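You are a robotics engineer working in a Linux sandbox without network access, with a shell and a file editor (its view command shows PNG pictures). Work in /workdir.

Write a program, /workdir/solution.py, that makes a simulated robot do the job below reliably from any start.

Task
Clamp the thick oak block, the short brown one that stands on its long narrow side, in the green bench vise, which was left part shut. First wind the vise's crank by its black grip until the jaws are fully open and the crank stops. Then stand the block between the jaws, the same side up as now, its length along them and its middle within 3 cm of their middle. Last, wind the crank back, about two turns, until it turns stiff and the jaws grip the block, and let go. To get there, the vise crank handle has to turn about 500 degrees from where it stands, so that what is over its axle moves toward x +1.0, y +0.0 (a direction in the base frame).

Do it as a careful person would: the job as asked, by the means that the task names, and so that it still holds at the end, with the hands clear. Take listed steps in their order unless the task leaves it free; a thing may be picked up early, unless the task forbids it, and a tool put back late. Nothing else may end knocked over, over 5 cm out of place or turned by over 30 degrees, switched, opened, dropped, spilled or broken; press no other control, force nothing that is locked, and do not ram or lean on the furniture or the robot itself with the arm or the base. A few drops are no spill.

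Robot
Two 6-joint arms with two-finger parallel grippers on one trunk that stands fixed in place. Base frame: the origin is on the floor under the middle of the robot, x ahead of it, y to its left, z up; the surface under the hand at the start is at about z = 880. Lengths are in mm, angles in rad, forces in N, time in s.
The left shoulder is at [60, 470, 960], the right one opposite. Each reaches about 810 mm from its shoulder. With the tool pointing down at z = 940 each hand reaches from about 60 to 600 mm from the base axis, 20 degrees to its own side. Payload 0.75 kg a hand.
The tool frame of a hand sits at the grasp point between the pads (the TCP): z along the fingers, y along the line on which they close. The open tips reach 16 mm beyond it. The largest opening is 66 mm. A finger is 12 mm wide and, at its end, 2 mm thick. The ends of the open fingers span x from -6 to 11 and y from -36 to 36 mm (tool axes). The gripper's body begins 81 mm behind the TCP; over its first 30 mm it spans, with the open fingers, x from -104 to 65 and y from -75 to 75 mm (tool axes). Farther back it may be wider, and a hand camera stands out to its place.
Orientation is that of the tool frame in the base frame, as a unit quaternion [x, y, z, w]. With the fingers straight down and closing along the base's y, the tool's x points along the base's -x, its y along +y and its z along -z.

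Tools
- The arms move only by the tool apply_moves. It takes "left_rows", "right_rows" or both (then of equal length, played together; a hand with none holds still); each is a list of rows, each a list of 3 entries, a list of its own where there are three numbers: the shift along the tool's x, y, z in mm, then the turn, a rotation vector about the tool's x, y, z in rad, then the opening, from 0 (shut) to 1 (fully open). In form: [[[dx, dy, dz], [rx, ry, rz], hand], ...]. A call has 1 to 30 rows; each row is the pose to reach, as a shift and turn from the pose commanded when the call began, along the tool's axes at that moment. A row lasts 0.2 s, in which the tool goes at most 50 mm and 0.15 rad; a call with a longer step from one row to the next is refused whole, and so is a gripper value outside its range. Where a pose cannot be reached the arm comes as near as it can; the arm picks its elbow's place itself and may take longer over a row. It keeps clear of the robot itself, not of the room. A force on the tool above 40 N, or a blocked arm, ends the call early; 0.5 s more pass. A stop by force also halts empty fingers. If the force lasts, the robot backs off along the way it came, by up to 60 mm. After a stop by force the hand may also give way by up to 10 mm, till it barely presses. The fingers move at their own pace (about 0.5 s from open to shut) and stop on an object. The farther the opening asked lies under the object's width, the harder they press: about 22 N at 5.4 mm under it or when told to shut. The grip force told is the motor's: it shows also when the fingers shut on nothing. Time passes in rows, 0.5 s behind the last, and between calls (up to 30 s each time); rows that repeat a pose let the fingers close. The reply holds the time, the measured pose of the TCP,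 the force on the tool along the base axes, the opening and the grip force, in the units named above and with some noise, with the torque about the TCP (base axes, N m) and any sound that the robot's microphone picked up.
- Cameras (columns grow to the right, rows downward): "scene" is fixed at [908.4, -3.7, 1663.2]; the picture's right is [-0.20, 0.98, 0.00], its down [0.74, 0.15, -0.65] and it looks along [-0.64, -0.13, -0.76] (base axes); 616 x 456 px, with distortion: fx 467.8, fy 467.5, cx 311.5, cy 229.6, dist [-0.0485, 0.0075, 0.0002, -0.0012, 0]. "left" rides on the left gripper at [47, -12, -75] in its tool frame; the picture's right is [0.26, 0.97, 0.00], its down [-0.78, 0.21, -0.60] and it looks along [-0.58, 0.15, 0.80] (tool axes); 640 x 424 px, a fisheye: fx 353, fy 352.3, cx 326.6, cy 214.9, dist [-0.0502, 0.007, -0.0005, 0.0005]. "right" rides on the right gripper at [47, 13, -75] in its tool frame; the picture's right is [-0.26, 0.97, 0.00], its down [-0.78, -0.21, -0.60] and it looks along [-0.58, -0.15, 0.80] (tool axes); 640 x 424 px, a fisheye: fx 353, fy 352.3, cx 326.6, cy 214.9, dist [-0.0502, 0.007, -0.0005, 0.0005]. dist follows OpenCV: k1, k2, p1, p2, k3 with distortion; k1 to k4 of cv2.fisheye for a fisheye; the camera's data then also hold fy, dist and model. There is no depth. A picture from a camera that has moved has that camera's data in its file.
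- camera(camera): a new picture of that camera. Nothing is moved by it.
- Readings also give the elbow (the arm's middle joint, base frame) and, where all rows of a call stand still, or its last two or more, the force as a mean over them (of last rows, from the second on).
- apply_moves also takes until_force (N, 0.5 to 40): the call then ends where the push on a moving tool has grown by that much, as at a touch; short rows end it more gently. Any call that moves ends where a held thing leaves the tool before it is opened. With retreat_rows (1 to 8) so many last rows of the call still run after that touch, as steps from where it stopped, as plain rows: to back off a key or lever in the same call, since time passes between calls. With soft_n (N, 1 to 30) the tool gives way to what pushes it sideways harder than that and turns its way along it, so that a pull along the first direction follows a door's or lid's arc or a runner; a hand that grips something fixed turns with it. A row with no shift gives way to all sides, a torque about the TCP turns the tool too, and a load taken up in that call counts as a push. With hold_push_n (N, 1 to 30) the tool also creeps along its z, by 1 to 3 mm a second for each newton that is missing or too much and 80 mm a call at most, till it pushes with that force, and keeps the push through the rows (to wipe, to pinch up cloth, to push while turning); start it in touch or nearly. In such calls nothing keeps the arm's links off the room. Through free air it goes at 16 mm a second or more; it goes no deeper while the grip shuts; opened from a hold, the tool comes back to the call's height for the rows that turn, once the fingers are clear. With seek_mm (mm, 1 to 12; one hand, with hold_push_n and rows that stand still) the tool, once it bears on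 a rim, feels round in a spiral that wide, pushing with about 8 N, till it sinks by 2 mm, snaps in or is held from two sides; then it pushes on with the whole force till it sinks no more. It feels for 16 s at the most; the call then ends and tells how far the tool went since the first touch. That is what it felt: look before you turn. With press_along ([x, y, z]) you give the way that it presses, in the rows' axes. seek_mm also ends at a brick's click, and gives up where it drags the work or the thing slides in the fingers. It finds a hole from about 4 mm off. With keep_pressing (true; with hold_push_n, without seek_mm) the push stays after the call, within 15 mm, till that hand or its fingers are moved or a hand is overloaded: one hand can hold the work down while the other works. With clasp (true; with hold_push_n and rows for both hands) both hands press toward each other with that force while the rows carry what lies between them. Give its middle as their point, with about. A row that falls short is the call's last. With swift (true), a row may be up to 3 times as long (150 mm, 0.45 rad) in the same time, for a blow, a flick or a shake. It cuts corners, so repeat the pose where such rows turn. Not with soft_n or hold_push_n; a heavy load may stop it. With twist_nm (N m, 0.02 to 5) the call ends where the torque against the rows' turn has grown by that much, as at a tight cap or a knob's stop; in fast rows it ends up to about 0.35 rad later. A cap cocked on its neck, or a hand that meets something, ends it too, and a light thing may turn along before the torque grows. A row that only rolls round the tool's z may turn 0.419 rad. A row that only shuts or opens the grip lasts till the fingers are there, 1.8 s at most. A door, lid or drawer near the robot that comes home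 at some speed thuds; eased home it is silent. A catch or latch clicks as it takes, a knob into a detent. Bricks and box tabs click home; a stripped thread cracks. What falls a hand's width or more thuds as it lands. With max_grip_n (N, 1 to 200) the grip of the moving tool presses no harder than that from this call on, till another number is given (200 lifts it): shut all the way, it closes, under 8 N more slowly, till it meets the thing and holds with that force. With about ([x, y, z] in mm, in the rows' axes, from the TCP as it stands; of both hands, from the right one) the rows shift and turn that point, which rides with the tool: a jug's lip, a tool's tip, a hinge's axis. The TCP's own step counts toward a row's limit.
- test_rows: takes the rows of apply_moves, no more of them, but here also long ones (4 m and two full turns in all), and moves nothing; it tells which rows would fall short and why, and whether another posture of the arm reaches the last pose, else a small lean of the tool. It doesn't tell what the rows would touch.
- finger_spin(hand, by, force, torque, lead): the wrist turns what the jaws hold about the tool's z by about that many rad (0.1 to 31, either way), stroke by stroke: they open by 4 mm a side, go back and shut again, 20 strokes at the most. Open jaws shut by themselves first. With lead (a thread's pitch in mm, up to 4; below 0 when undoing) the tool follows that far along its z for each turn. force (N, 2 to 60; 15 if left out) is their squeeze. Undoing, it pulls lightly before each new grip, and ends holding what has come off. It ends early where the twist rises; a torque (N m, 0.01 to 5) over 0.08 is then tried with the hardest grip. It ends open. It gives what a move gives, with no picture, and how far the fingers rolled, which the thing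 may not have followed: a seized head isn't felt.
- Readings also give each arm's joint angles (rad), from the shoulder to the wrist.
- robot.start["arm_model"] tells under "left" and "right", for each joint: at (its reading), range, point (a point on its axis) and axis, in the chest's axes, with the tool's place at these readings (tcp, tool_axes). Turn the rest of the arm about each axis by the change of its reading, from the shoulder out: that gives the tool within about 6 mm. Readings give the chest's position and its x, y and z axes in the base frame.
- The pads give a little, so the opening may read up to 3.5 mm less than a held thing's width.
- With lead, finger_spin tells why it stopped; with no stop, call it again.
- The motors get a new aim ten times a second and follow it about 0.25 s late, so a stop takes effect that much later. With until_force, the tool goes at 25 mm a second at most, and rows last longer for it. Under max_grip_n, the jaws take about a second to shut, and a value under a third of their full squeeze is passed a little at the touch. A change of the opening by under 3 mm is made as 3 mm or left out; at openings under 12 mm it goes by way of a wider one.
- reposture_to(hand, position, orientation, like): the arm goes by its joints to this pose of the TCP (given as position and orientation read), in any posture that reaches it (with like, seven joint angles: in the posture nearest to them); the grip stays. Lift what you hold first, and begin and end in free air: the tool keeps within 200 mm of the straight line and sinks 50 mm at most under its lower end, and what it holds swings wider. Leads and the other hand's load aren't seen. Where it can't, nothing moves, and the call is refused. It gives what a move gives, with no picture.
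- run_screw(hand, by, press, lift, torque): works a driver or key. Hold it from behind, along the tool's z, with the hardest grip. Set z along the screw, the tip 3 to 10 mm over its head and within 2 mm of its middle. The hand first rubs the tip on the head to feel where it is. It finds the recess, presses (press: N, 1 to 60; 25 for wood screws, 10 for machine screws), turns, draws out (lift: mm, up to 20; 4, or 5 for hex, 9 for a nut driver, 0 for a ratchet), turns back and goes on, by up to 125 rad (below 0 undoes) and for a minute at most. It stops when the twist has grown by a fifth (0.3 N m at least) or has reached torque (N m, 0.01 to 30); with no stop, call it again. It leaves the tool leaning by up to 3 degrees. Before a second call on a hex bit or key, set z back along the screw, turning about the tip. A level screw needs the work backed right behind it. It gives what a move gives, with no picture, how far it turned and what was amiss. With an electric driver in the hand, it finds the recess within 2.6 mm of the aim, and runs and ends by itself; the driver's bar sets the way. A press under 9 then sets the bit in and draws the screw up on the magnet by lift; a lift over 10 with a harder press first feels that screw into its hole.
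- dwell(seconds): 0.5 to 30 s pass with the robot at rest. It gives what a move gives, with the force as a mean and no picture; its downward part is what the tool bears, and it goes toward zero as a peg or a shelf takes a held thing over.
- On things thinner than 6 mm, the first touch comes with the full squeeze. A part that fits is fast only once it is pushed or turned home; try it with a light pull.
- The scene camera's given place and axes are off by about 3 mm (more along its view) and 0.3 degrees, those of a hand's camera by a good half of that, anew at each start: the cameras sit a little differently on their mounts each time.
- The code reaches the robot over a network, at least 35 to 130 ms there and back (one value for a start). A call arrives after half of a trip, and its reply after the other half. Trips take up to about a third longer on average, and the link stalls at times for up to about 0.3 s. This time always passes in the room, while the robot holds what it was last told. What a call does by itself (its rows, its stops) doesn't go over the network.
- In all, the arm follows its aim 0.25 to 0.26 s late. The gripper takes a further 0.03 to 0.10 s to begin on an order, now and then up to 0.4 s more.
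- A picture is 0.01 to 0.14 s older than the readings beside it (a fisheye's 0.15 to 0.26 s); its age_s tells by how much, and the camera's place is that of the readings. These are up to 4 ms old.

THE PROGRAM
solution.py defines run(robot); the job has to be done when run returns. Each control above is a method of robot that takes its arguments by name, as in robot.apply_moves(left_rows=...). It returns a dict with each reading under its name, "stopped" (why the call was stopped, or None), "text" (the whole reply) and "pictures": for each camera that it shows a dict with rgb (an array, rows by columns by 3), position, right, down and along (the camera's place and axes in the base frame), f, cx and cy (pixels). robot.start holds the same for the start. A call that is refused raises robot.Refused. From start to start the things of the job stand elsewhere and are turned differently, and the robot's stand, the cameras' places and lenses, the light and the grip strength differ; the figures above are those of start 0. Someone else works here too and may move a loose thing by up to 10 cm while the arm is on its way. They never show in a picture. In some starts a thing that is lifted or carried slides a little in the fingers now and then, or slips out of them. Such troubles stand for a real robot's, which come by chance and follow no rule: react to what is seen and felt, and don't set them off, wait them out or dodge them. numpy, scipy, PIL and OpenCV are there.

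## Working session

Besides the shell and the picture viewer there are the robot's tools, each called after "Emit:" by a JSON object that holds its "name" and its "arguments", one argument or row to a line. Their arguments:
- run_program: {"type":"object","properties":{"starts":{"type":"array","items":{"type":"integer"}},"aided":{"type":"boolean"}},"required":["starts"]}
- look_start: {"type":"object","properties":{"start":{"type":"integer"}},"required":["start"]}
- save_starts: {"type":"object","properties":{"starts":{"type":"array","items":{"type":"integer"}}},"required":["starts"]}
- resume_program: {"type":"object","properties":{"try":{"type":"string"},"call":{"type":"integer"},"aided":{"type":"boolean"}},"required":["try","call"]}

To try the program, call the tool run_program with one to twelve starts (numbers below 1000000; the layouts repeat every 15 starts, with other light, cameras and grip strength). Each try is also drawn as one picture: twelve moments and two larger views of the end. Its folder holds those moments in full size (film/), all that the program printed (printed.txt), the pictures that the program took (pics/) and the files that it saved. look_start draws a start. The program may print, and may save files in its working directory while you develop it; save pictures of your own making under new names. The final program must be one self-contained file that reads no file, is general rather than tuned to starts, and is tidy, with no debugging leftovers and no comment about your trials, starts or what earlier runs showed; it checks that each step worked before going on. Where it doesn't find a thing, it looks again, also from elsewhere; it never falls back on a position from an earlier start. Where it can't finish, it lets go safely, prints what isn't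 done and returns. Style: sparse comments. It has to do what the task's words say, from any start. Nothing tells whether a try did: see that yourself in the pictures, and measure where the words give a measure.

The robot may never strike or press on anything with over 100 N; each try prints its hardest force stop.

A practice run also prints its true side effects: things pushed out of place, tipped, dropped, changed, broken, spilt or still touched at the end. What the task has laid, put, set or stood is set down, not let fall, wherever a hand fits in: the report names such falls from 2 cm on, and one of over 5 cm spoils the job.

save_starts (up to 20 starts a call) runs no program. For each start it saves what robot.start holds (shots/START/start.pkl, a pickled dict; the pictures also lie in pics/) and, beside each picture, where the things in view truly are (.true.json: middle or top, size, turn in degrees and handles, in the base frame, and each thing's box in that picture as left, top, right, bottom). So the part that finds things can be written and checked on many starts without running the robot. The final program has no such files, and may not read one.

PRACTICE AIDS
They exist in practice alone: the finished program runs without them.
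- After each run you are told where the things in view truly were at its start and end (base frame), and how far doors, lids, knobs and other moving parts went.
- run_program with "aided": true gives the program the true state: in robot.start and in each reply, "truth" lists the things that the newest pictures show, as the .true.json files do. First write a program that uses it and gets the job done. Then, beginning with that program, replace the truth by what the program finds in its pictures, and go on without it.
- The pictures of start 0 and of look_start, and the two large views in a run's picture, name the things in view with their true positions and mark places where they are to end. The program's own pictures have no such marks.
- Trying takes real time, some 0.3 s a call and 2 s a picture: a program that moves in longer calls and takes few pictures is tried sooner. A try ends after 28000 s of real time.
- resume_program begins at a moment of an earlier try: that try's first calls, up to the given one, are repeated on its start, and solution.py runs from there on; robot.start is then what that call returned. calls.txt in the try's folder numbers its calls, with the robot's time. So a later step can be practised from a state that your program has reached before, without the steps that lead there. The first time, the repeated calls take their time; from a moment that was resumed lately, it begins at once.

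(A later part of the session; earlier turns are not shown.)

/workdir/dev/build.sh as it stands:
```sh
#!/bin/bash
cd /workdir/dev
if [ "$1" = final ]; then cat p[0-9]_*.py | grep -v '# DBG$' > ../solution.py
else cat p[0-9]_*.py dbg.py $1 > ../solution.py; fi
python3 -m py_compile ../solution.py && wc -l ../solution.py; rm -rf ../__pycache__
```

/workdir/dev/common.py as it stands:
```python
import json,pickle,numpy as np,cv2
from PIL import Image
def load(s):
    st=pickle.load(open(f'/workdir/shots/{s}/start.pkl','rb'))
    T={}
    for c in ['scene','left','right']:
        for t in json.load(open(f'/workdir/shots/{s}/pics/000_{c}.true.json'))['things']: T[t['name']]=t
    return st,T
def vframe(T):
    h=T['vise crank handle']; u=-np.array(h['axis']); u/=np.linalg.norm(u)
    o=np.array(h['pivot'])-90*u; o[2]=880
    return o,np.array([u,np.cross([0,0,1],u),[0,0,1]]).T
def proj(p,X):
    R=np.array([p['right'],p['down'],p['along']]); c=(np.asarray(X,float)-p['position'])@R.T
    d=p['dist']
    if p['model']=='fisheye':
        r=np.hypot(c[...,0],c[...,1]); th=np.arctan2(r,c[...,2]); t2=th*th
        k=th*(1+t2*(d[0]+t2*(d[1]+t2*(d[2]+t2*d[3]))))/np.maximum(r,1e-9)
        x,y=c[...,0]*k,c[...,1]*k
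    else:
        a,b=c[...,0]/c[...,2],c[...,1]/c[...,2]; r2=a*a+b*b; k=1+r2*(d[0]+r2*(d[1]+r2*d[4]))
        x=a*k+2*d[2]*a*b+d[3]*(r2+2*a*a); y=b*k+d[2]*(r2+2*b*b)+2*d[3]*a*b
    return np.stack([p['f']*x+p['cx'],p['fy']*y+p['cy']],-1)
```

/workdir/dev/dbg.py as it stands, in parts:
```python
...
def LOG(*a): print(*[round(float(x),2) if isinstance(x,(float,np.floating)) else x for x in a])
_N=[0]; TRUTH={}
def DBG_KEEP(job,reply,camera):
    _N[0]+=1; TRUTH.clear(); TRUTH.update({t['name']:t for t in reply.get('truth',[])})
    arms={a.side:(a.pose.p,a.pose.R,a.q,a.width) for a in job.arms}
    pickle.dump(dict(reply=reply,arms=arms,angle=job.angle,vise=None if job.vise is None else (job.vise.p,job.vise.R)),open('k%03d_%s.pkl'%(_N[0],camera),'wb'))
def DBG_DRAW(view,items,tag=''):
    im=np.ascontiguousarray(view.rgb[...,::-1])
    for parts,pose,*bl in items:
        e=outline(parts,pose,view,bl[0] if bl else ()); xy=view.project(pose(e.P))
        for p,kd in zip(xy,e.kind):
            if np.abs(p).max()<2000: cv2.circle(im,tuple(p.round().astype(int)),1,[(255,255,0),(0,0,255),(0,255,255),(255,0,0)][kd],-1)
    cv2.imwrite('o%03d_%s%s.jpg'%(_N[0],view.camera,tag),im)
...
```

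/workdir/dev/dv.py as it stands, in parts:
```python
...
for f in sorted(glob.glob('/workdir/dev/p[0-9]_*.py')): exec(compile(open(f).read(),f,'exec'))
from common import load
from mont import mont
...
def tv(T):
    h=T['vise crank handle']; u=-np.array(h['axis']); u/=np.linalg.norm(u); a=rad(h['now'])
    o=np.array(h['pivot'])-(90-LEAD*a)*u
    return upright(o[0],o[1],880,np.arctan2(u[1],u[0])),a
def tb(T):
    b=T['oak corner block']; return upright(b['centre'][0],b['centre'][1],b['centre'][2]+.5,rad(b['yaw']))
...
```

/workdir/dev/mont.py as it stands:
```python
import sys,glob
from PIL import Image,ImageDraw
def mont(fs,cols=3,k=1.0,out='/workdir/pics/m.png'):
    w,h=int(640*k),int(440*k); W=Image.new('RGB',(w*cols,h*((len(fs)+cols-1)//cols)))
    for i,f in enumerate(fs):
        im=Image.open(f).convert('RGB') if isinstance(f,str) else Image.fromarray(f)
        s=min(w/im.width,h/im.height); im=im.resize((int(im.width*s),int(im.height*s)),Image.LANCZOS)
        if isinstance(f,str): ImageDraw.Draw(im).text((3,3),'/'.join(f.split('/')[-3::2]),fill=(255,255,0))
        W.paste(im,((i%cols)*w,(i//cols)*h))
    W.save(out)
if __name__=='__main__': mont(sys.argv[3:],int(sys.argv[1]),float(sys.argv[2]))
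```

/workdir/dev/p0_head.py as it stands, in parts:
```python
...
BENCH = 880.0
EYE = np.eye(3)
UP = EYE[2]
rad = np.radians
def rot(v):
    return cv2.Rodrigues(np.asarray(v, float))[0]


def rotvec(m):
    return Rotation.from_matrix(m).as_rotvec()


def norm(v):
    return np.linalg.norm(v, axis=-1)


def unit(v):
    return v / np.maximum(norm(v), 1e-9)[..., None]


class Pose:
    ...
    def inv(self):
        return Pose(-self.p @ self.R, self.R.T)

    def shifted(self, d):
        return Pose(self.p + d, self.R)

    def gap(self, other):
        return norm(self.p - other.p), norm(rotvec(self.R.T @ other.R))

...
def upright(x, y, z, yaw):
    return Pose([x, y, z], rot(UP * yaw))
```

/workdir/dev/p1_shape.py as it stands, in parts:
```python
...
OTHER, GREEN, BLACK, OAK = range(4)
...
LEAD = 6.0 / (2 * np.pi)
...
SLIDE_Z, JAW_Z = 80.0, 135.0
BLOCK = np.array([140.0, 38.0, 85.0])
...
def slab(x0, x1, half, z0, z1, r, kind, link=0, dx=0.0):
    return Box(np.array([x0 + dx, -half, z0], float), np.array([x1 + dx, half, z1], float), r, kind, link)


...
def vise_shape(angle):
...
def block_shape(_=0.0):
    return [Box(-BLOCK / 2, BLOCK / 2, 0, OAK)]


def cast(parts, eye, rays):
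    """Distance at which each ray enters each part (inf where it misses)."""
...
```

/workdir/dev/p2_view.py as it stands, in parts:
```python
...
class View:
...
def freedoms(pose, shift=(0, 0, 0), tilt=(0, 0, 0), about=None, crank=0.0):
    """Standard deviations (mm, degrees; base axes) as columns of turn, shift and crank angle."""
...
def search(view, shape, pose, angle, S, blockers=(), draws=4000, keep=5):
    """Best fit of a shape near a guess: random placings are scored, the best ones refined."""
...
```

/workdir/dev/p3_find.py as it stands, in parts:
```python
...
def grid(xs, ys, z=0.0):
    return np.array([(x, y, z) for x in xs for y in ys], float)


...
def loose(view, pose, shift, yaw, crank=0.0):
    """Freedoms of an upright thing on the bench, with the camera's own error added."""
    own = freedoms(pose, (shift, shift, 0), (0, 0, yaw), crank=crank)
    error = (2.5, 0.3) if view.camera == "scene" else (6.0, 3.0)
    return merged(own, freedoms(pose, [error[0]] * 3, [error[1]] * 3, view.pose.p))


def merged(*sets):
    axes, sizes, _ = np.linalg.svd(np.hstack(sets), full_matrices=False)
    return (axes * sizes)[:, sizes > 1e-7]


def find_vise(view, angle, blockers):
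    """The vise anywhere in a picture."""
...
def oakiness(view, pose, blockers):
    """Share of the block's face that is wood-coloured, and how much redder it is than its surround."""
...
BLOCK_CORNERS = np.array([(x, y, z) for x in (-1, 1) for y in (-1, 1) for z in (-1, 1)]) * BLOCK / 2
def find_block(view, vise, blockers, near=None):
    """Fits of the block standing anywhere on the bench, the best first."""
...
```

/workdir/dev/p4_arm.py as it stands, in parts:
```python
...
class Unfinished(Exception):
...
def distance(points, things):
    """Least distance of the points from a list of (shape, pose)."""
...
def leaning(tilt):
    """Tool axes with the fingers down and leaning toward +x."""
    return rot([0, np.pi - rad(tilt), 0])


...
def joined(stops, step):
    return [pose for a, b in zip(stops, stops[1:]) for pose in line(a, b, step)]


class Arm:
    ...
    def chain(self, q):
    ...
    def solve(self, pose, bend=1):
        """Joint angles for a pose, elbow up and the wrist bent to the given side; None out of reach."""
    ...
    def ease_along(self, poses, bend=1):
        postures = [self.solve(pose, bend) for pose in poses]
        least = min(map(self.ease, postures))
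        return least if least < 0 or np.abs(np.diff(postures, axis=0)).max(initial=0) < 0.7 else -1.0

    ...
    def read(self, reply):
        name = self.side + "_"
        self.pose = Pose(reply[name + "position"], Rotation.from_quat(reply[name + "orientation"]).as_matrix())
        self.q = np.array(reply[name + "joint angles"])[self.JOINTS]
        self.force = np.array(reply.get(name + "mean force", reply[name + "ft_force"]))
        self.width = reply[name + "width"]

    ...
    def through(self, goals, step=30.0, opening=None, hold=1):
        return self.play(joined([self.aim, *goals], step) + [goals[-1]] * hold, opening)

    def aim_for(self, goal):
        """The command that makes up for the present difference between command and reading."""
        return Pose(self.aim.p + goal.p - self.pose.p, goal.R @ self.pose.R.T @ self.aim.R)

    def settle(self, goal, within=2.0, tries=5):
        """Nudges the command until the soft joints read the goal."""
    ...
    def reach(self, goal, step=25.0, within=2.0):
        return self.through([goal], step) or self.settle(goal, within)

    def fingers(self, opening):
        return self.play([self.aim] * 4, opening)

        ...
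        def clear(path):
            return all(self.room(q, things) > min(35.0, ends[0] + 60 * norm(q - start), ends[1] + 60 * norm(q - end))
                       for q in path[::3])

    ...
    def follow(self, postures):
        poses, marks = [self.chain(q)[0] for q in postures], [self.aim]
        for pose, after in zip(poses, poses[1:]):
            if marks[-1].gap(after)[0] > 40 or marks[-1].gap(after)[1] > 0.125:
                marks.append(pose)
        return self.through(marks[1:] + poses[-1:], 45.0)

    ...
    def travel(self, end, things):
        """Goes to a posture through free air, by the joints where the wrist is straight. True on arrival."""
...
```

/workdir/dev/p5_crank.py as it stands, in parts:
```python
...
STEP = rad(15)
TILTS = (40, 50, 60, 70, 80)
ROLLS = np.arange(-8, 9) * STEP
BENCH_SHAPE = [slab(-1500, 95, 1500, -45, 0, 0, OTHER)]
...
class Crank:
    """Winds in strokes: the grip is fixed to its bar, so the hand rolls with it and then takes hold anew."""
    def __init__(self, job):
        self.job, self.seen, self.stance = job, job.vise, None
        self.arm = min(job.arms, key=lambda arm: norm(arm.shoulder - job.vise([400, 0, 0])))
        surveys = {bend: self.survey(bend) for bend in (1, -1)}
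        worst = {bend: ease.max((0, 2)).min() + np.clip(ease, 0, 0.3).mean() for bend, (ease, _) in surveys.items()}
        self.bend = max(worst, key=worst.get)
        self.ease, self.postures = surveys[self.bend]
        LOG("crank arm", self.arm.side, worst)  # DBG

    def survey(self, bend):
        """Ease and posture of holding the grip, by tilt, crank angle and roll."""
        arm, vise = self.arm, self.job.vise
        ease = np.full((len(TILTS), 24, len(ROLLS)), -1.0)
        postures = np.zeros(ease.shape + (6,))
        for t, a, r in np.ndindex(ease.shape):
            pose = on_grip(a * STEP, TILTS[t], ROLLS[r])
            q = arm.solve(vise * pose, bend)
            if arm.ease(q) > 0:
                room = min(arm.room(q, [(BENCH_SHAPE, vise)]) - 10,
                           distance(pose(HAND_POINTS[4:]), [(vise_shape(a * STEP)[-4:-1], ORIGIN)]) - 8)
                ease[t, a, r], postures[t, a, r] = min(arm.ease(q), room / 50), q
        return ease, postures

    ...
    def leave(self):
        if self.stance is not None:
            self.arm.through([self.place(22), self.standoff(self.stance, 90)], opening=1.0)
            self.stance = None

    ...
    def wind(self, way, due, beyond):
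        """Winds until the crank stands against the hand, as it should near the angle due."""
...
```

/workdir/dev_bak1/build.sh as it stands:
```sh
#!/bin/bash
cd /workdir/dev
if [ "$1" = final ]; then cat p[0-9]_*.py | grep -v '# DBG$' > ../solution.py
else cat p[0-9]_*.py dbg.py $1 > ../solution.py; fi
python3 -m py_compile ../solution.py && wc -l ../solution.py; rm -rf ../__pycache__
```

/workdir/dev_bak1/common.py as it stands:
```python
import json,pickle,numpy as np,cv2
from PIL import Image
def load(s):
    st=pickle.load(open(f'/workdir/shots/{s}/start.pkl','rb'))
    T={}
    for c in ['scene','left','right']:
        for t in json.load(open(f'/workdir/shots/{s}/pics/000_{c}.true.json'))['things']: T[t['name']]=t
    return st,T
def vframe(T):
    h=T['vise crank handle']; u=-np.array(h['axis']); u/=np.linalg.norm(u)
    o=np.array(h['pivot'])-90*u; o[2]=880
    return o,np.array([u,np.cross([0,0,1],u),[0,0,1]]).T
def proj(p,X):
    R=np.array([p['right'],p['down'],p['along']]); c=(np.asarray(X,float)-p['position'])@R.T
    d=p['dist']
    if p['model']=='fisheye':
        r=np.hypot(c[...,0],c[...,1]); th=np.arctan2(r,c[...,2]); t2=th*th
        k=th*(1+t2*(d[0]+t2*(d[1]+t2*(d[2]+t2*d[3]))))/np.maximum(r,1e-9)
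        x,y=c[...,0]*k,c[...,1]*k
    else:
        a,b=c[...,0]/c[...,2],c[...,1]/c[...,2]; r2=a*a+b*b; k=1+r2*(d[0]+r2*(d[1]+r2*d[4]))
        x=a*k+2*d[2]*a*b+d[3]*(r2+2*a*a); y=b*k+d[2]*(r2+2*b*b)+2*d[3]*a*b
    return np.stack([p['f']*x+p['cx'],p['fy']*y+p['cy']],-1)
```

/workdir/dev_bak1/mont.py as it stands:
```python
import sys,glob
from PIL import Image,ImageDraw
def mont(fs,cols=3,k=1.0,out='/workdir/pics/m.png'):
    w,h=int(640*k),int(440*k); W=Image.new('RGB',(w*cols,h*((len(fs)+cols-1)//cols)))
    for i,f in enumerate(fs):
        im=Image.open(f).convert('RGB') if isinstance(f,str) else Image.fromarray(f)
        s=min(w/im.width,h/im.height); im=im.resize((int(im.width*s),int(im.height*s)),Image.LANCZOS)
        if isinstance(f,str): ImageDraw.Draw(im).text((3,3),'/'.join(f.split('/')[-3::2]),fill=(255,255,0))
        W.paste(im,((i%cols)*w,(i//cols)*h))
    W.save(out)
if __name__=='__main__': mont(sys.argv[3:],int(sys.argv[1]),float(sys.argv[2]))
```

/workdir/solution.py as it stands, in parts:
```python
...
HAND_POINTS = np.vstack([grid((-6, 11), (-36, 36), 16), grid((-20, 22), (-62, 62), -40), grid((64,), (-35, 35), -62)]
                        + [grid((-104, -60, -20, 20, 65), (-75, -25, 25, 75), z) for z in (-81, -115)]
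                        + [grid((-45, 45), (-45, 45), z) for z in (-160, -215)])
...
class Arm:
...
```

```bash
cd /workdir/dev; cat > p6_block.py <<'EOF'
# ---------------------------------------------------------------- the block

BLOCK_POINTS = np.vstack([grid(np.linspace(-70, 70, 8), (-19, 19), z) for z in (-42.5, -14, 14, 42.5)])
SEAT_Z = SLIDE_Z + BLOCK[2] / 2
OVER_JAWS = JAW_Z - SLIDE_Z
Carry = namedtuple("Carry", "arm grip turn share")


def on_block(turn, tilt, off=0.0):
    """The tool on the block, shallow enough for the fingertips to stay above the jaws."""
    return upright(0, 0, 0, turn) * Pose([-off, 0, BLOCK[2] / 2 - 7], leaning(tilt))


def in_vise(turn, above=0.0):
    return upright(0, 0, SEAT_Z + above, turn)


def way_over(block, hover, share):
    """The block's stops from the bench to over the vise; it rises over the given share of the way."""
    via = hover.p + (1 - share) * (block.p - hover.p) * [1, 1, 0]
    turn = rot(share * rotvec(hover.R @ block.R.T))
    return [block, block.shifted(25 * UP), Pose(via, turn @ block.R), hover]


class Handler:
    """Takes the block to the vise with one hand, while the other hand's camera watches it go in."""

    def __init__(self, job):
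        self.job = job
        self.vise = [(vise_shape(job.angle), job.vise)]
        self.arm = self.grip = None

    def plan(self, block):
        """The easiest hold and way over for a block that stands there; None if there is none."""
        job, options = self.job, []
        turns = 0, np.pi
        for arm, turn, tilt, off, end in product(job.arms, turns, range(-60, 61, 10), (0, 12), turns):
            grip, hover = on_block(turn, tilt, off), job.vise * in_vise(end + np.pi / 2, OVER_JAWS + 25)
            ends = [pose * grip for pose in (block, hover, job.vise * in_vise(end + np.pi / 2))]
            if min(arm.ease(arm.solve(pose)) for pose in ends) < 0.02:
                continue
            room = min(arm.room(arm.solve(ends[0]), [*self.vise, (BENCH_SHAPE, job.vise)]),
                       distance(ends[2](HAND_POINTS[4:]), self.vise) + 5)
            for share in (0, 0.2, 0.4, 0.6):
                path = joined(way_over(block, hover, share), 30.0)
                ease = arm.ease_along([ends[0], *(pose * grip for pose in path), ends[2]])
                gaps = [distance(pose(np.vstack([BLOCK_POINTS, grip(HAND_POINTS)])), self.vise) for pose in path]
                if ease > 0.02 and room > 10 and min(gaps) > min(20, gaps[0] - 3):
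                    merit = (min(ease, 0.3) + min(room, 30) / 150 - abs(tilt) / 500 - off / 100 - share / 50
                             - 0.1 * (tilt < 0) - block.gap(hover)[1] / 10)
                    options.append((merit, len(options), Carry(arm, grip, end + np.pi / 2, share)))
                    DBG_OPT(merit, arm.side, turn, tilt, off, end, share, ease, room, min(gaps))  # DBG
        DBG_OPT()  # DBG
        return max(options)[2] if options else None

    def sight(self, camera, block, shift):
        """The standing block in a new picture, near a guess; None if it is not there."""
        view = self.job.look(camera)
        fit = search(view, block_shape, block, 0.0, loose(view, block, shift, shift / 2), self.job.blockers(camera))
        DBG_BLOCK(self.job, view, fit)  # DBG
        return fit.pose if is_block(view, fit, self.job.blockers(camera)) else None

    def viewpoint(self, arm, block, grip):
        """A posture from which the hand's camera has all of the block in view."""
        job, hold = self.job, block * grip
        options = []
        for far, turn in product((230, 200, 270), (0, -15, 15, -30, 30, 45)):
            axes = hold.R @ rot([0, rad(turn), 0])
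            ray = axes @ arm.mount.R @ unit(np.array([0, -0.25, 1]))
            q = arm.solve(Pose(block.p - far * ray - axes @ arm.mount.p, axes))
            if arm.ease(q) > 0.05:
                options.append((min(arm.room(q, job.obstacles(arm)), 45) - abs(turn) / 5 - abs(far - 230) / 10, tuple(q)))
        return np.array(max(options)[1]) if options else None

    def pick(self, block):
        """Looks at the block from near by, takes it and returns the plan; None if that did not work."""
        job, carry = self.job, self.plan(block)
        if carry is None:
            return None
        arm = carry.arm
        job.park(other=arm)
        if not arm.travel(self.viewpoint(arm, block, carry.grip), job.obstacles(arm)):
            return None
        seen = self.sight(arm.side, block, 14)
        if seen is None:
            return None
        above = Pose([0, 0, 45]) * carry.grip
        if not arm.travel(arm.solve(seen * above), job.obstacles(arm, clutter=False) + [(block_shape(), seen)]):
            return None
        for height, within in ((45, 5), (28, 2.5)):
            if seen is None or arm.reach(seen * Pose([0, 0, height]) * carry.grip, 15.0, within):
                break
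            seen = self.sight(arm.side, seen, 4)
        else:
            if seen is not None and not arm.reach(seen * carry.grip, 10.0):
                LOG("grasp off", arm.pose.p - (seen * carry.grip).p, seen.p, arm.q)  # DBG
                arm.fingers(0.0)
                LOG("width", arm.width)  # DBG
                if abs(arm.width - BLOCK[1]) < 5:
                    self.arm, self.grip, self.block = arm, seen.inv() * arm.pose, seen
                    return carry
        arm.fingers(1.0)
        arm.through([arm.aim.shifted(50 * UP)])
        return None

    def holding(self):
        return abs(self.arm.width - BLOCK[1]) < 6

    def held(self):
        return self.arm.pose * self.grip.inv()

    def post(self, watcher, carry):
        """A posture from which the other hand's camera looks along the jaws."""
        job, options = self.job, []
        target = job.vise([0, 0, JAW_Z + 5])
        poses = [job.vise * in_vise(carry.turn, above) * carry.grip for above in (0, OVER_JAWS + 25)]
        worker = [solid for pose in poses for solid in carry.arm.solids(carry.arm.solve(pose))]
        things = job.obstacles() + worker
        for bearing, rise, far, roll in product(range(0, 360, 15), (15, 30), (270, 330), range(-180, 180, 30)):
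            ray = -job.vise.R @ rot(UP * rad(bearing)) @ rot([0, -rad(rise), 0]) @ EYE[0]
            right = unit(np.cross(ray, UP))
            axes = np.column_stack([right, np.cross(ray, right), ray]) @ rot(UP * rad(roll)) @ rot([-0.15, 0, 0])
            eye = Pose(target - far * ray, axes)
            q = watcher.solve(eye * watcher.mount.inv())
            if watcher.ease(q) > 0.15:
                rays = unit(job.vise(in_vise(np.pi / 2, 30)(BLOCK_CORNERS)) - eye.p)
                hidden = np.mean([cast(shape, at.inv()(eye.p), rays @ at.R).min(0) < far - 90 for shape, at in worker])
                askew = abs(abs(np.cos(rad(bearing))) - 0.4)
                merit = -askew - 4 * hidden - far / 600 - np.abs(q - watcher.q).sum() / 20
                options.append((merit, tuple(q)))
        for _, q in sorted(options, reverse=True):
            if watcher.room(np.array(q), things) > 60:
                return np.array(q)
        return None

    def measure(self, cameras, shift, tilt):
        """Measures the block against the vise in the same pictures, and corrects the hold by it."""
        job, block, measured = self.job, self.held(), False
        S = freedoms(block, [shift] * 3, [tilt] * 3, self.arm.pose.p)
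        for camera in cameras:
            view, blockers = job.look(camera), job.blockers(camera)
            if job.align(view, [(block_shape(), block)]):
                fit = search(view, block_shape, block, 0.0, S, blockers)
                DBG_HELD(job, view, fit, block)  # DBG
                if fit.match > 0.25 and fit.count > 25:
                    block, S, measured = fit.pose, fit.spread, True
        self.grip = block.inv() * self.arm.pose
        return measured

    def move(self, goal, within=2.0):
        """Brings the held block to a pose, keeping the command's lead over the soft joints."""
        arm, tool = self.arm, goal * self.grip
        return not (arm.through([arm.aim_for(tool)], 12.0) or arm.settle(tool, within)) and self.holding()

    def place(self, carry, cameras):
        """Carries the block over and stands it between the jaws. False if that did not work."""
        job, arm = self.job, self.arm

        def at(above):
            return job.vise * in_vise(carry.turn, above)

        stops = [pose * self.grip for pose in way_over(self.block, at(OVER_JAWS + 25), carry.share)[1:]]
        if arm.through(stops, 15.0) or arm.settle(stops[-1], 4) or not self.holding():
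            return False
        doubt = 10, 4
        for above in (OVER_JAWS + 25, OVER_JAWS + 7):
            for _ in range(5):
                if not self.measure(cameras, *doubt):
                    return False
                doubt = 5, 3
                x = job.vise.inv()(self.held()(BLOCK_CORNERS))[:, 0]
                off = self.held().p - at(above).p
                LOG("over", above, off, "x", x.min(), x.max())  # DBG
                if np.abs(x).max() < 22.5 and norm(off) < 6:
                    break
                if not self.move(at(above), 1.5):
                    return False
        for above in np.linspace(OVER_JAWS - 5, 4, 5):
            ok = self.move(at(above), 2.5)
            LOG("down", above, self.held().p - at(above).p, arm.aim.p - arm.pose.p, arm.force, DBG_TRUE("oak corner block", "centre"))  # DBG
            if not ok or self.held().p[2] > at(above + 8).p[2]:
                return False
        for _ in range(8):
            before = arm.pose.p[2]
            if arm.through([arm.aim.shifted(-5 * UP)]):
                break
            LOG("seat", self.held().p - at(0).p, arm.aim.p - arm.pose.p, arm.force, DBG_TRUE("oak corner block", "centre"))  # DBG
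            if before - arm.pose.p[2] < 1 and arm.pose.p[2] - arm.aim.p[2] > 4:
                break
        self.measure(cameras, 4, 2)
        LOG("seated", self.held().p - at(0).p)  # DBG
        return self.holding() and norm(self.held().p - at(0).p) < 12

    def let_go(self):
        arm = self.arm
        arm.fingers(0.8)
        arm.through([arm.aim.shifted(45 * UP)], 12.0)
        arm.fingers(1.0)


EOF
cat >> p3_find.py <<'EOF'


def is_block(view, fit, blockers):
    return fit.count > 30 and fit.match > 0.25 and oakiness(view, fit.pose, blockers)[0] > 0.7


EOF
cat > p8_job.py <<'EOF'
# ---------------------------------------------------------------- the job

CLUTTER = [slab(-1500, 70, 1500, 0, 90, 0, OTHER)]


class Job:
    def __init__(self, robot):
        self.robot = robot
        self.arms = [Arm(robot, "left"), Arm(robot, "right")]
        self.angle = rad(500)
        self.vise = None

    def look(self, camera):
        reply = self.robot.camera(camera=camera)
        DBG_KEEP(self, reply, camera)  # DBG
        return View(reply["pictures"][camera], camera)

    def blockers(self, camera, vise=True):
        solids = [solid for arm in self.arms if arm.side != camera for solid in arm.solids()]
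        return solids + ([(vise_shape(self.angle), self.vise)] if vise else [])

    def obstacles(self, arm=None, clutter=True):
        others = [solid for other in self.arms if arm not in (None, other) for solid in other.solids()]
        return [(BENCH_SHAPE + CLUTTER * clutter + vise_shape(self.angle), self.vise)] + others

    def align(self, view, hiding=()):
        """Corrects a camera's place so that it shows the vise where it is taken to be."""
        shift, tilt = (2.0, 0.2) if view.camera == "scene" else (8.0, 2.5)
        S = merged(freedoms(self.vise, [shift] * 3, [tilt] * 3, view.pose.p), freedoms(self.vise, [3] * 3, crank=4))
        blockers = [*self.blockers(view.camera, vise=False), *hiding, (BENCH_SHAPE, self.vise)]
        fit = search(view, vise_shape, self.vise, self.angle, S, blockers)
        DBG_ALIGN(self, view, fit, blockers)  # DBG
        if fit.match < 0.22 or fit.count < 40:
            return False
        view.pose = self.vise * fit.pose.inv() * view.pose
        return True

    def park(self, other=None):
        for arm in self.arms:
            q = arm.solve(Pose(arm.shoulder + [220, 0, 220], leaning(0)))
            if arm is not other and np.abs(arm.q - q).max() > 0.15:
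                arm.travel(q, self.obstacles(arm))

    def run(self):
        view = View(self.robot.start["pictures"]["scene"], "scene")
        fit = find_vise(view, self.angle, self.blockers("scene", vise=False))
        self.vise = upright(*fit.pose.p[:2], BENCH, fit.pose.yaw)
        crank = Crank(self)
        self.park(other=crank.arm)
        LOG("open", crank.wind(-1, 0.0, rad(100)), np.degrees(self.angle))
        crank.leave()
        self.park()
        handler = Handler(self)
        view = self.look("scene")
        fits = find_block(view, self.vise, self.blockers("scene"))
        DBG_CANDS(self, view, fits)  # DBG
        block = DBG_BEST(fits)
        carry = handler.pick(upright(*block.p[:2], BENCH + BLOCK[2] / 2, block.yaw))
        if carry is None:
            raise Unfinished("no pick")
        watcher = next(arm for arm in self.arms if arm is not carry.arm)
        LOG("post", watcher.travel(handler.post(watcher, carry), self.obstacles(watcher)), watcher.pose.p)
        if not handler.place(carry, [watcher.side, "scene"]):
            raise Unfinished("no place")
        handler.let_go()
        self.look(watcher.side)
        self.park()
        LOG("shut", crank.wind(1, rad(720), rad(300)), np.degrees(self.angle))
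        crank.leave()
        self.park()


def run(robot):
    try:
        Job(robot).run()
    except Unfinished as trouble:
        print("Not done:", trouble)
EOF
cat >> dbg.py <<'EOF'
def DBG_REPLY(arm,reply):
    TRUTH.update({t['name']:t for t in reply.get('truth',[])})
    if reply['stopped'] or 'short' in reply['text']: LOG(arm.side,'REPLY',[l[:220] for l in reply['text'].split('\n') if ('short' in l or 'stop' in l) and not l.startswith('stops so')])
    for l in reply['text'].split('\n'):
        if 'sound' in l or 'heard' in l: LOG('SOUND',l[:200])
def DBG_TRUE(name,key): return TRUTH.get(name,{}).get(key)
_O=[]
def DBG_OPT(*a):
    if a: _O.append(a); return
    for o in sorted(_O,reverse=True)[:1]: LOG('plan merit,side,turn,tilt,off,end,share,ease,room,gap',*o)
    _O.clear()
def DBG_BLOCK(job,view,fit):
    bl=job.blockers(view.camera)
    LOG('  block',_N[0],view.camera,'s %.1f m %.2f n %d'%(fit.score,fit.match,fit.count),'oak %.2f %.2f'%oakiness(view,fit.pose,bl),fit.pose.p,np.degrees(rotvec(fit.pose.R)),'true',DBG_TRUE('oak corner block','centre'),DBG_TRUE('oak corner block','yaw'))
    DBG_DRAW(view,[(block_shape(),fit.pose,bl)])
def DBG_ALIGN(job,view,fit,bl):
    LOG('  align',_N[0],view.camera,'m %.2f n %d ang %.0f'%(fit.match,fit.count,np.degrees(fit.angle)),fit.pose.p-job.vise.p,np.degrees(rotvec(fit.pose.R@job.vise.R.T)))
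    DBG_DRAW(view,[(vise_shape(fit.angle),fit.pose,bl)])
def TRUE_VISE():
    h=TRUTH.get('vise crank handle')
    if h is None: return None
    u=unit(-np.array(h['axis'],float)); o=np.array(h['pivot'])-(90-LEAD*rad(h['now']))*u
    return upright(o[0],o[1],880,np.arctan2(u[1],u[0]))
def DBG_HELD(job,view,fit,before):
    rel=job.vise.inv()*fit.pose; V=TRUE_VISE(); c=DBG_TRUE('oak corner block','centre')
    r=rel.R@rot(-UP*np.sign(rel.yaw)*np.pi/2)
    LOG('  held',_N[0],view.camera,'m %.2f n %d'%(fit.match,fit.count),'rel',rel.p,np.degrees(rotvec(r)),'true',V and c and V.inv()(c),DBG_TRUE('oak corner block','yaw'),'sd',norm(job.vise.R.T@fit.spread[3:6]),np.degrees(norm(job.vise.R.T@fit.spread[:3])),'moved',fit.pose.p-before.p)
    DBG_DRAW(view,[(vise_shape(job.angle),job.vise,[(block_shape(),fit.pose)]+job.blockers(view.camera,False)),(block_shape(),fit.pose,job.blockers(view.camera))])
def DBG_CANDS(job,view,fits):
    for f in fits[:4]: LOG('  cand s %.1f m %.2f n %d'%(f.score,f.match,f.count),f.pose.p,np.degrees(f.pose.yaw),'oak %.2f %.2f'%oakiness(view,f.pose,()))
    DBG_DRAW(view,[(block_shape(),f.pose) for f in fits[:1]])
def DBG_BEST(fits):
    c=DBG_TRUE('oak corner block','centre')
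    return next(f for f in fits if c is None or norm(f.pose.p-c)<25).pose
EOF
cat > t8.py <<'EOF'
from dv import *
exec(open('dbg.py').read())
class Rb: pass
for s in map(int,sys.argv[1:]):
    st,T=load(s); V,a=tv(T); rb=Rb(); rb.start=st; j=Job(rb); j.vise=V; t=time.time()
    if s in (0,3,1,14,10):
      c=Crank(j); print(s,c.arm.side,'%.1fs'%(time.time()-t))
      for way,due in((-1,0),(1,rad(720))):
        out=[]
        while way*(due-j.angle)>0:
            (t,r),l=c.plan(way,max(way*(due-j.angle)+rad(45),rad(60)),[]); out.append('%.0f:t%d r%.0f l%.0f'%(np.degrees(j.angle),t,np.degrees(r),np.degrees(l))); j.angle+=way*l
        j.angle=0; print('  ',' | '.join(out))
    j.angle=0; t=time.time(); h=Handler(j); B=tb(T); c=h.plan(B); t1=time.time()-t
    w=[a for a in j.arms if a is not c.arm][0]; w.q=w.solve(Pose(w.shoulder + [220, 0, 220], leaning(0))); q=h.viewpoint(c.arm,B,c.grip); p=h.post(w,c)
    print(s,B.p,'%.1fs %.1fs'%(t1,time.time()-t-t1),'view',None if q is None else c.arm.chain(q)[0].p,'post',None if p is None else (V.inv()((w.chain(p)[0]*w.mount).p),p))
EOF
export OMP_NUM_THREADS=1; python3 t8.py 0 1 2 3 4 5 6 > a.txt & python3 t8.py 7 8 9 10 11 12 13 14 > b.txt; wait; cat a.txt b.txt
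```

```text
Traceback (most recent call last):
  File "/workdir/dev/t8.py", line 13, in <module>
    j.angle=0; t=time.time(); h=Handler(j); B=tb(T); c=h.plan(B); t1=time.time()-t
                                                       ~~~~~~^^^
  File "/workdir/dev/p6_block.py", line 52, in plan
    DBG_OPT(merit, arm.side, turn, tilt, off, end, share, ease, room, min(gaps))  # DBG
    ^^^^^^^
NameError: name 'DBG_OPT' is not defined
Traceback (most recent call last):
  File "/workdir/dev/t8.py", line 7, in <module>
    c=Crank(j); print(s,c.arm.side,'%.1fs'%(time.time()-t))
  File "/workdir/dev/p5_crank.py", line 25, in __init__
    LOG("crank arm", self.arm.side, worst)  # DBG
    ^^^
NameError: name 'LOG' is not defined
```

```bash
cd /workdir/dev; sed -i "s|^from common import load|exec(open('/workdir/dev/dbg.py').read())\nfrom common import load|" dv.py; sed -i '/^exec(open/d' t8.py; export OMP_NUM_THREADS=1; python3 t8.py 0 1 2 3 4 5 6 > a.txt & python3 t8.py 7 8 9 10 11 12 13 14 > b.txt; wait; cat a.txt b.txt
```

```text
crank arm left {1: np.float64(0.7171664767487921), -1: np.float64(0.7677821170970844)}
0 left 2.8s
   500:t70 r-20 l125 | 375:t70 r-60 l120 | 255:t60 r-60 l120 | 135:t70 r-15 l120 | 15:t60 r15 l60
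   0:t70 r90 l120 | 120:t60 r105 l120 | 240:t70 r60 l120 | 360:t70 r90 l120 | 480:t60 r105 l120 | 600:t70 r60 l120 | 720:t60 r90 l90
plan merit,side,turn,tilt,off,end,share,ease,room,gap 0.45 right 0 20 0 3.14 0.4 0.37 58.56 25.5
0 [ 605.  -222.   922.5] 1.0s 0.3s view [ 522.4 -211.9 1038.8] post (array([130.4, 225.8, 209.9]), array([ 1.5,  0.6,  0.9, -0.7,  1.2,  0.8]))
crank arm left {1: np.float64(0.3851813923446752), -1: np.float64(0.4054495605207714)}
1 left 2.8s
   500:t60 r-5 l125 | 375:t70 r-105 l120 | 255:t50 r-75 l120 | 135:t60 r0 l120 | 15:t60 r-105 l60
   0:t70 r120 l120 | 120:t50 r60 l120 | 240:t70 r30 l120 | 360:t70 r120 l120 | 480:t50 r60 l120 | 600:t70 r30 l120 | 720:t60 r-30 l60
plan merit,side,turn,tilt,off,end,share,ease,room,gap 0.32 left 0 50 0 3.14 0.6 0.23 37.26 21.29
1 [670.  298.  922.5] 0.9s 0.4s view [614.4 232.6 996.5] post (array([-225.4,  225.4,  225.3]), array([ 0.4,  0.4,  1.3,  1.1,  1.5, -0.7]))
plan merit,side,turn,tilt,off,end,share,ease,room,gap 0.4 right 0 50 0 3.14 0.2 0.41 37.26 25.5
2 [ 710.  -237.   922.5] 0.5s 0.3s view [ 566.2 -222.7 1034. ] post (array([225.4, 225.4, 225.4]), array([ 1.5,  0.1,  1.5, -0.6,  0.9,  0.7]))
crank arm left {1: np.float64(0.507514097520048), -1: np.float64(0.5365365366928807)}
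3 left 2.4s
   500:t70 r-35 l125 | 375:t80 r-120 l120 | 255:t70 r-60 l120 | 135:t70 r-30 l120 | 15:t80 r30 l60
   0:t70 r90 l120 | 120:t70 r75 l120 | 240:t70 r0 l120 | 360:t70 r90 l120 | 480:t70 r75 l120 | 600:t70 r0 l120 | 720:t60 r60 l60
plan merit,side,turn,tilt,off,end,share,ease,room,gap 0.36 right 0 10 0 3.14 0 0.46 12.23 12.09
3 [ 517.  -362.   922.5] 2.3s 0.3s view [ 491.4 -351.7 1062.5] post (array([130.4, 225.7, 209.9]), array([ 1.4,  0.6,  0.9, -0.7,  0.6,  1.8]))
plan merit,side,turn,tilt,off,end,share,ease,room,gap 0.32 left 0 40 0 3.14 0 0.2 44.06 25.92
4 [560.  267.  922.5] 2.6s 0.4s view [ 524.   216.6 1051.3] post (array([-276. ,  159.4,  225.4]), array([ 0.5,  0.8,  0.5,  0.9,  1.8, -1. ]))
plan merit,side,turn,tilt,off,end,share,ease,room,gap 0.42 right 0 40 0 3.14 0.2 0.4 45.0 26.72
5 [ 674.  -245.   922.5] 0.6s 0.3s view [ 581.  -235.  1030.5] post (array([276.1, 159.4, 225.4]), array([1.1, 0.1, 1.6, 0.3, 0.6, 0. ]))
plan merit,side,turn,tilt,off,end,share,ease,room,gap 0.42 right 0 40 0 3.14 0.2 0.4 45.0 25.5
6 [ 673.  -257.   922.5] 0.6s 0.3s view [ 580.  -247.3 1030.8] post (array([276.1, 159.3, 225.4]), array([ 1.2,  0. ,  1.7, -0.2,  0.7,  0. ]))
plan merit,side,turn,tilt,off,end,share,ease,room,gap 0.45 right 0 20 0 3.14 0.4 0.39 58.56 24.85
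7 [ 602.  -231.   922.5] 1.0s 0.3s view [ 519.  -220.5 1038.3] post (array([130.4, 225.9, 209.9]), array([ 1.5,  0.5,  0.9, -0.7,  1.2,  0.8]))
plan merit,side,turn,tilt,off,end,share,ease,room,gap 0.47 right 0 10 0 3.14 0 0.34 29.2 22.05
8 [ 534.  -333.   922.5] 2.1s 0.3s view [ 507.6 -322.8 1062.6] post (array([130.4, 225.9, 209.9]), array([ 1.4,  0.6,  0.9, -0.7,  0.6,  1.8]))
plan merit,side,turn,tilt,off,end,share,ease,room,gap 0.43 right 0 30 0 3.14 0.4 0.36 52.14 25.81
9 [ 638.  -211.   922.5] 0.7s 0.3s view [ 565.1 -201.  1044.8] post (array([225.9, 130.4, 209.9]), array([ 1.3,  0.2,  1.5, -0.7,  0.7, -0. ]))
crank arm left {1: np.float64(0.7179728326319073), -1: np.float64(0.756613372669466)}
10 left 2.7s
   500:t60 r-50 l125 | 375:t60 r-120 l120 | 255:t60 r-45 l120 | 135:t60 r-45 l120 | 15:t60 r-0 l60
   0:t60 r75 l120 | 120:t60 r90 l120 | 240:t60 r15 l120 | 360:t60 r75 l120 | 480:t60 r90 l120 | 600:t60 r15 l120 | 720:t60 r75 l120
plan merit,side,turn,tilt,off,end,share,ease,room,gap 0.41 right 0 40 0 3.14 0.4 0.31 45.0 25.5
10 [ 663.  -176.   922.5] 0.4s 0.4s view [ 570.2 -165.2 1030.6] post (array([276.1, 159.4, 225.4]), array([ 1. , -0.1,  1.8,  0. ,  0.6, -0.3]))
plan merit,side,turn,tilt,off,end,share,ease,room,gap 0.32 left 0 50 0 3.14 0.4 0.23 37.26 25.5
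11 [602.  257.  922.5] 1.5s 0.4s view [ 510.3  145.7 1034.8] post (array([-225.4,  225.4,  225.5]), array([ 0.4,  0.4,  1.3,  1.1,  1.5, -0.7]))
plan merit,side,turn,tilt,off,end,share,ease,room,gap 0.43 right 0 30 0 3.14 0.4 0.38 52.14 25.5
12 [ 664.  -274.   922.5] 0.6s 0.3s view [ 591.5 -264.1 1044.9] post (array([225.9, 130.4, 209.9]), array([ 1.2,  0.3,  1.4, -0.6,  0.7, -0.2]))
plan merit,side,turn,tilt,off,end,share,ease,room,gap 0.4 right 0 50 0 3.14 0.2 0.34 37.26 25.68
13 [ 714.  -218.   922.5] 0.4s 0.3s view [ 570.7 -204.6 1035. ] post (array([225.4, 225.4, 225.4]), array([ 1.5,  0.1,  1.5, -0.6,  0.9,  0.7]))
crank arm left {1: np.float64(0.6612806745529314), -1: np.float64(0.6672489502154698)}
14 left 2.7s
   500:t60 r-20 l125 | 375:t70 r-105 l120 | 255:t60 r-45 l120 | 135:t60 r-15 l120 | 15:t60 r30 l60
   0:t70 r120 l120 | 120:t60 r75 l120 | 240:t70 r30 l120 | 360:t70 r120 l120 | 480:t60 r75 l120 | 600:t70 r30 l120 | 720:t60 r105 l60Traceback (most recent call last):
  File "/workdir/dev/t8.py", line 13, in <module>
    w=[a for a in j.arms if a is not c.arm][0]; w.q=w.solve(Pose(w.shoulder + [220, 0, 220], leaning(0))); q=h.viewpoint(c.arm,B,c.grip); p=h.post(w,c)
                                     ^^^^^
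AttributeError: 'NoneType' object has no attribute 'arm'
```

```bash
cd /workdir/dev; cat > t11.py <<'EOF'
from dv import *
class Rb: pass
np.set_printoptions(precision=2)
st,T=load(14); V,a=tv(T); rb=Rb(); rb.start=st; j=Job(rb); j.vise=V; B=tb(T); print(B.p,np.degrees(B.yaw),V.p,np.degrees(V.yaw), j.arms[0].tool.p)
for arm in j.arms:
  for end in (np.pi/2,-np.pi/2):
    for tilt in range(-70,81,10):
        g=on_block(0,tilt)
        e=[arm.ease(arm.solve(V*in_vise(end,ab)*g)) for ab in (0,15,30,45,60,80)]
        if max(e)>0: print(arm.side,np.degrees(end),tilt,np.array(e),'pick',np.array([arm.ease(arm.solve(B*on_block(t,tilt))) for t in (0,np.pi)]))
print({k:(v.get('centre'),v.get('size')) for k,v in T.items()})
EOF
python3 t11.py
```

```text
[668.  282.  922.5] 45.0 [469.75 123.25 880.  ] 135.0 [ 119.45  469.94 1759.54]
left 90.0 -70 [0.4  0.37 0.34 0.31 0.26 0.19] pick [-1.    0.27]
left 90.0 -60 [ 0.36  0.33  0.29  0.24  0.17 -1.  ] pick [-1.    0.28]
left 90.0 -50 [ 0.32  0.28  0.23  0.15 -1.   -1.  ] pick [-1.    0.23]
left 90.0 -40 [ 0.28  0.23  0.15 -1.   -1.   -1.  ] pick [-1. -1.]
left 90.0 -30 [ 0.24  0.16 -1.   -1.   -1.   -1.  ] pick [-1. -1.]
left 90.0 -20 [ 0.19  0.07 -1.   -1.   -1.   -1.  ] pick [-1. -1.]
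left 90.0 -10 [ 0.14 -1.   -1.   -1.   -1.   -1.  ] pick [-1. -1.]
left 90.0 0 [ 0.08 -1.   -1.   -1.   -1.   -1.  ] pick [-1. -1.]
left 90.0 60 [ 0.08 -1.   -1.   -1.   -1.   -1.  ] pick [ 0.28 -1.  ]
left 90.0 70 [ 0.15  0.06 -1.   -1.   -1.   -1.  ] pick [ 0.27 -1.  ]
left 90.0 80 [ 0.2   0.16  0.09 -1.   -1.   -1.  ] pick [ 0.23 -1.  ]
left -90.0 -70 [ 0.15  0.06 -1.   -1.   -1.   -1.  ] pick [-1.    0.27]
left -90.0 -60 [ 0.09 -1.   -1.   -1.   -1.   -1.  ] pick [-1.    0.28]
left -90.0 0 [ 0.08 -1.   -1.   -1.   -1.   -1.  ] pick [-1. -1.]
left -90.0 10 [ 0.14 -1.   -1.   -1.   -1.   -1.  ] pick [-1. -1.]
left -90.0 20 [ 0.19  0.08 -1.   -1.   -1.   -1.  ] pick [-1. -1.]
left -90.0 30 [ 0.24  0.17 -1.   -1.   -1.   -1.  ] pick [-1. -1.]
left -90.0 40 [ 0.28  0.23  0.15 -1.   -1.   -1.  ] pick [-1. -1.]
left -90.0 50 [ 0.32  0.28  0.23  0.15 -1.   -1.  ] pick [ 0.23 -1.  ]
left -90.0 60 [ 0.36  0.33  0.29  0.24  0.17 -1.  ] pick [ 0.28 -1.  ]
left -90.0 70 [0.4  0.37 0.34 0.31 0.26 0.19] pick [ 0.27 -1.  ]
left -90.0 80 [0.39 0.38 0.37 0.36 0.33 0.29] pick [ 0.23 -1.  ]
right 90.0 -70 [0.11 0.14 0.18 0.22 0.26 0.33] pick [-1. -1.]
right 90.0 -60 [ 0.35  0.32  0.28  0.23  0.15 -1.  ] pick [-1. -1.]
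right -90.0 60 [ 0.35  0.32  0.28  0.22  0.15 -1.  ] pick [-1. -1.]
right -90.0 70 [0.11 0.15 0.18 0.22 0.26 0.33] pick [-1. -1.]
right -90.0 80 [0.06 0.05 0.04 0.05 0.06 0.08] pick [-1. -1.]
{'vise crank handle': ([366.0, 211.0, 925.0], None), 'oak corner block': ([668.0, 282.0, 922.0], [140.0, 38.0, 85.0]), 'vise sliding jaw': ([456.0, 138.0, 960.0], None)}
```

View /workdir/shots/14/pics/000_scene.png

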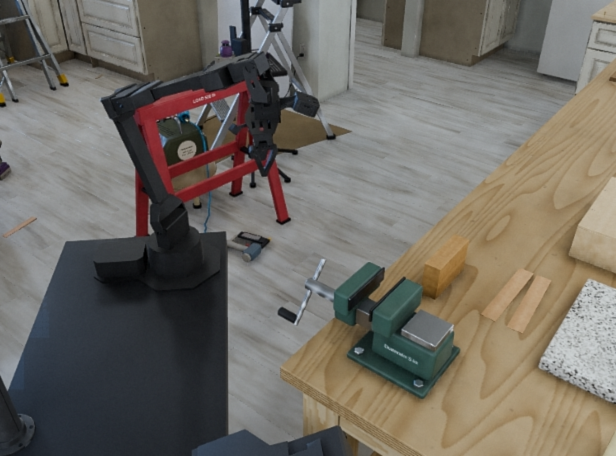

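```bash
cd /workdir/dev; python3 - <<'EOF'
s=open('p6_block.py').read()
s=s.replace("range(-60, 61, 10), (0, 12), turns)","range(-60, 71, 10), (0, 6), turns)").replace("off / 100","off / 60")
s=s.replace("""        stops = [pose * self.grip for pose in way_over(self.block, at(OVER_JAWS + 25), carry.share)[1:]]
        if arm.through(stops, 15.0) or arm.settle(stops[-1], 4) or not self.holding():
            return False
""","""        for stop in way_over(self.block, at(OVER_JAWS + 25), carry.share)[1:]:
            ok = self.move(stop, 5)
            LOG("carry", self.held().p - stop.p, arm.aim.p - arm.pose.p, arm.width, DBG_TRUE("oak corner block", "centre"))  # DBG
            if not ok:
                return False
""")
open('p6_block.py','w').write(s)
s=open('p5_crank.py').read()
a=s.index("        surveys = {bend"); b=s.index("    def survey")
s=s[:a]+'''        self.surveys = {bend: self.survey(bend) for bend in (1, -1)}
        worst = {bend: min(max(self.strokes(bend, a * STEP, way), default=[-9])[0] for a in range(24) for way in (1, -1))
                 for bend in self.surveys}
        self.bend = 1 if worst[1] > worst[-1] - 0.3 else -1
        LOG("crank arm", self.arm.side, worst)  # DBG

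'''+s[b:]
a=s.index("    def plan"); b=s.index("    def sight")
s=s[:a]+'''    def strokes(self, bend, angle, way, wanted=np.pi):
        """Yields the merit, stance (tilt and first roll) and length of each stroke that can follow."""
        ease, postures = self.surveys[bend]
        first = int(np.round(angle / STEP))
        for t, r in np.ndindex(len(TILTS), len(ROLLS)):
            last = t, first % 24, r
            least = ease[last]
            for n in range(1, min(8, r if way > 0 else len(ROLLS) - 1 - r) + 1):
                here = t, (first + way * n) % 24, r - way * n
                least = min(least, ease[here])
                if least < 0.06 or np.abs(postures[here] - postures[last]).max() > 0.7:
                    break
                last, length = here, n * STEP + way * (first * STEP - angle)
                merit = min(length, wanted) + 4 * min(least, 0.3) - abs(TILTS[t] - 55) / 150 - abs(ROLLS[r]) / 50
                yield merit, (TILTS[t], ROLLS[r] + first * STEP - angle), length

    def plan(self, way, wanted, avoid):
        """The best next stroke, unlike the stances to avoid."""
        options = [(merit - sum(abs(tilt - t) < 15 and abs(roll - r) < 1.5 * STEP for t, r in avoid), (tilt, roll), length)
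                   for merit, (tilt, roll), length in self.strokes(self.bend, self.job.angle, way, wanted)]
        if not options:
            raise Unfinished("the hand cannot follow the crank further")
        return max(options)[1:]

'''+s[b:]
open('p5_crank.py','w').write(s)
EOF
export OMP_NUM_THREADS=1; python3 t8.py 0 1 3 > a.txt & python3 t8.py 10 14 > b.txt; wait; cat a.txt b.txt; ./build.sh
```

```text
crank arm left {1: np.float64(3.0223151822292738), -1: np.float64(3.16821516361328)}
0 left 2.6s
   500:t60 r-5 l125 | 375:t80 r-15 l120 | 255:t60 r-30 l120 | 135:t60 r0 l120 | 15:t60 r-0 l60
   0:t60 r120 l120 | 120:t60 r105 l120 | 240:t80 r105 l120 | 360:t60 r120 l120 | 480:t60 r105 l120 | 600:t80 r105 l120 | 720:t60 r60 l60
plan merit,side,turn,tilt,off,end,share,ease,room,gap 0.45 right 0 20 0 3.14 0.4 0.37 58.56 25.5
0 [ 605.  -222.   922.5] 1.0s 0.3s view [ 522.4 -211.9 1038.8] post (array([130.4, 225.8, 209.9]), array([ 1.5,  0.6,  0.9, -0.7,  1.2,  0.8]))
crank arm left {1: np.float64(1.0855427337192798), -1: np.float64(2.0804880840471065)}
1 left 2.5s
   500:t60 r-5 l125 | 375:t70 r-105 l120 | 255:t50 r-75 l120 | 135:t60 r0 l120 | 15:t70 r45 l60
   0:t70 r120 l120 | 120:t50 r60 l120 | 240:t70 r30 l120 | 360:t70 r120 l120 | 480:t50 r60 l120 | 600:t70 r30 l120 | 720:t50 r-15 l60
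plan merit,side,turn,tilt,off,end,share,ease,room,gap 0.32 left 0 50 0 3.14 0.6 0.23 37.26 21.29
1 [670.  298.  922.5] 0.9s 0.4s view [614.4 232.6 996.5] post (array([-225.4,  225.4,  225.3]), array([ 0.4,  0.4,  1.3,  1.1,  1.5, -0.7]))
crank arm left {1: np.float64(2.241572373310989), -1: np.float64(2.976545155844047)}
3 left 2.2s
   500:t70 r-35 l125 | 375:t80 r-120 l120 | 255:t70 r-60 l120 | 135:t70 r-30 l120 | 15:t80 r-0 l60
   0:t80 r30 l120 | 120:t70 r30 l120 | 240:t70 r0 l120 | 360:t80 r30 l120 | 480:t70 r30 l120 | 600:t70 r0 l120 | 720:t60 r60 l60
plan merit,side,turn,tilt,off,end,share,ease,room,gap 0.36 right 0 10 0 3.14 0 0.46 12.23 12.09
3 [ 517.  -362.   922.5] 2.1s 0.2s view [ 491.4 -351.7 1062.5] post (array([130.4, 225.7, 209.9]), array([ 1.4,  0.6,  0.9, -0.7,  0.6,  1.8]))
crank arm left {1: np.float64(2.885351198155174), -1: np.float64(3.173451151369263)}
10 left 2.6s
   500:t60 r-5 l125 | 375:t80 r-30 l120 | 255:t60 r-30 l120 | 135:t60 r0 l120 | 15:t60 r-0 l60
   0:t60 r105 l120 | 120:t60 r90 l120 | 240:t80 r90 l120 | 360:t60 r105 l120 | 480:t60 r90 l120 | 600:t80 r90 l120 | 720:t60 r45 l60
plan merit,side,turn,tilt,off,end,share,ease,room,gap 0.41 right 0 40 0 3.14 0.4 0.31 45.0 25.5
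10 [ 663.  -176.   922.5] 0.4s 0.3s view [ 570.2 -165.2 1030.6] post (array([276.1, 159.4, 225.4]), array([ 1. , -0.1,  1.8,  0. ,  0.6, -0.3]))
crank arm left {1: np.float64(2.6955750914136996), -1: np.float64(3.1277284357265285)}
14 left 2.6s
   500:t60 r-20 l125 | 375:t70 r-90 l120 | 255:t60 r-45 l120 | 135:t60 r-15 l120 | 15:t60 r30 l60
   0:t70 r90 l120 | 120:t60 r45 l120 | 240:t70 r0 l120 | 360:t70 r90 l120 | 480:t60 r45 l120 | 600:t70 r0 l120 | 720:t60 r105 l60
1258 ../solution.pyTraceback (most recent call last):
  File "/workdir/dev/t8.py", line 13, in <module>
    w=[a for a in j.arms if a is not c.arm][0]; w.q=w.solve(Pose(w.shoulder + [220, 0, 220], leaning(0))); q=h.viewpoint(c.arm,B,c.grip); p=h.post(w,c)
                                     ^^^^^
AttributeError: 'NoneType' object has no attribute 'arm'
```

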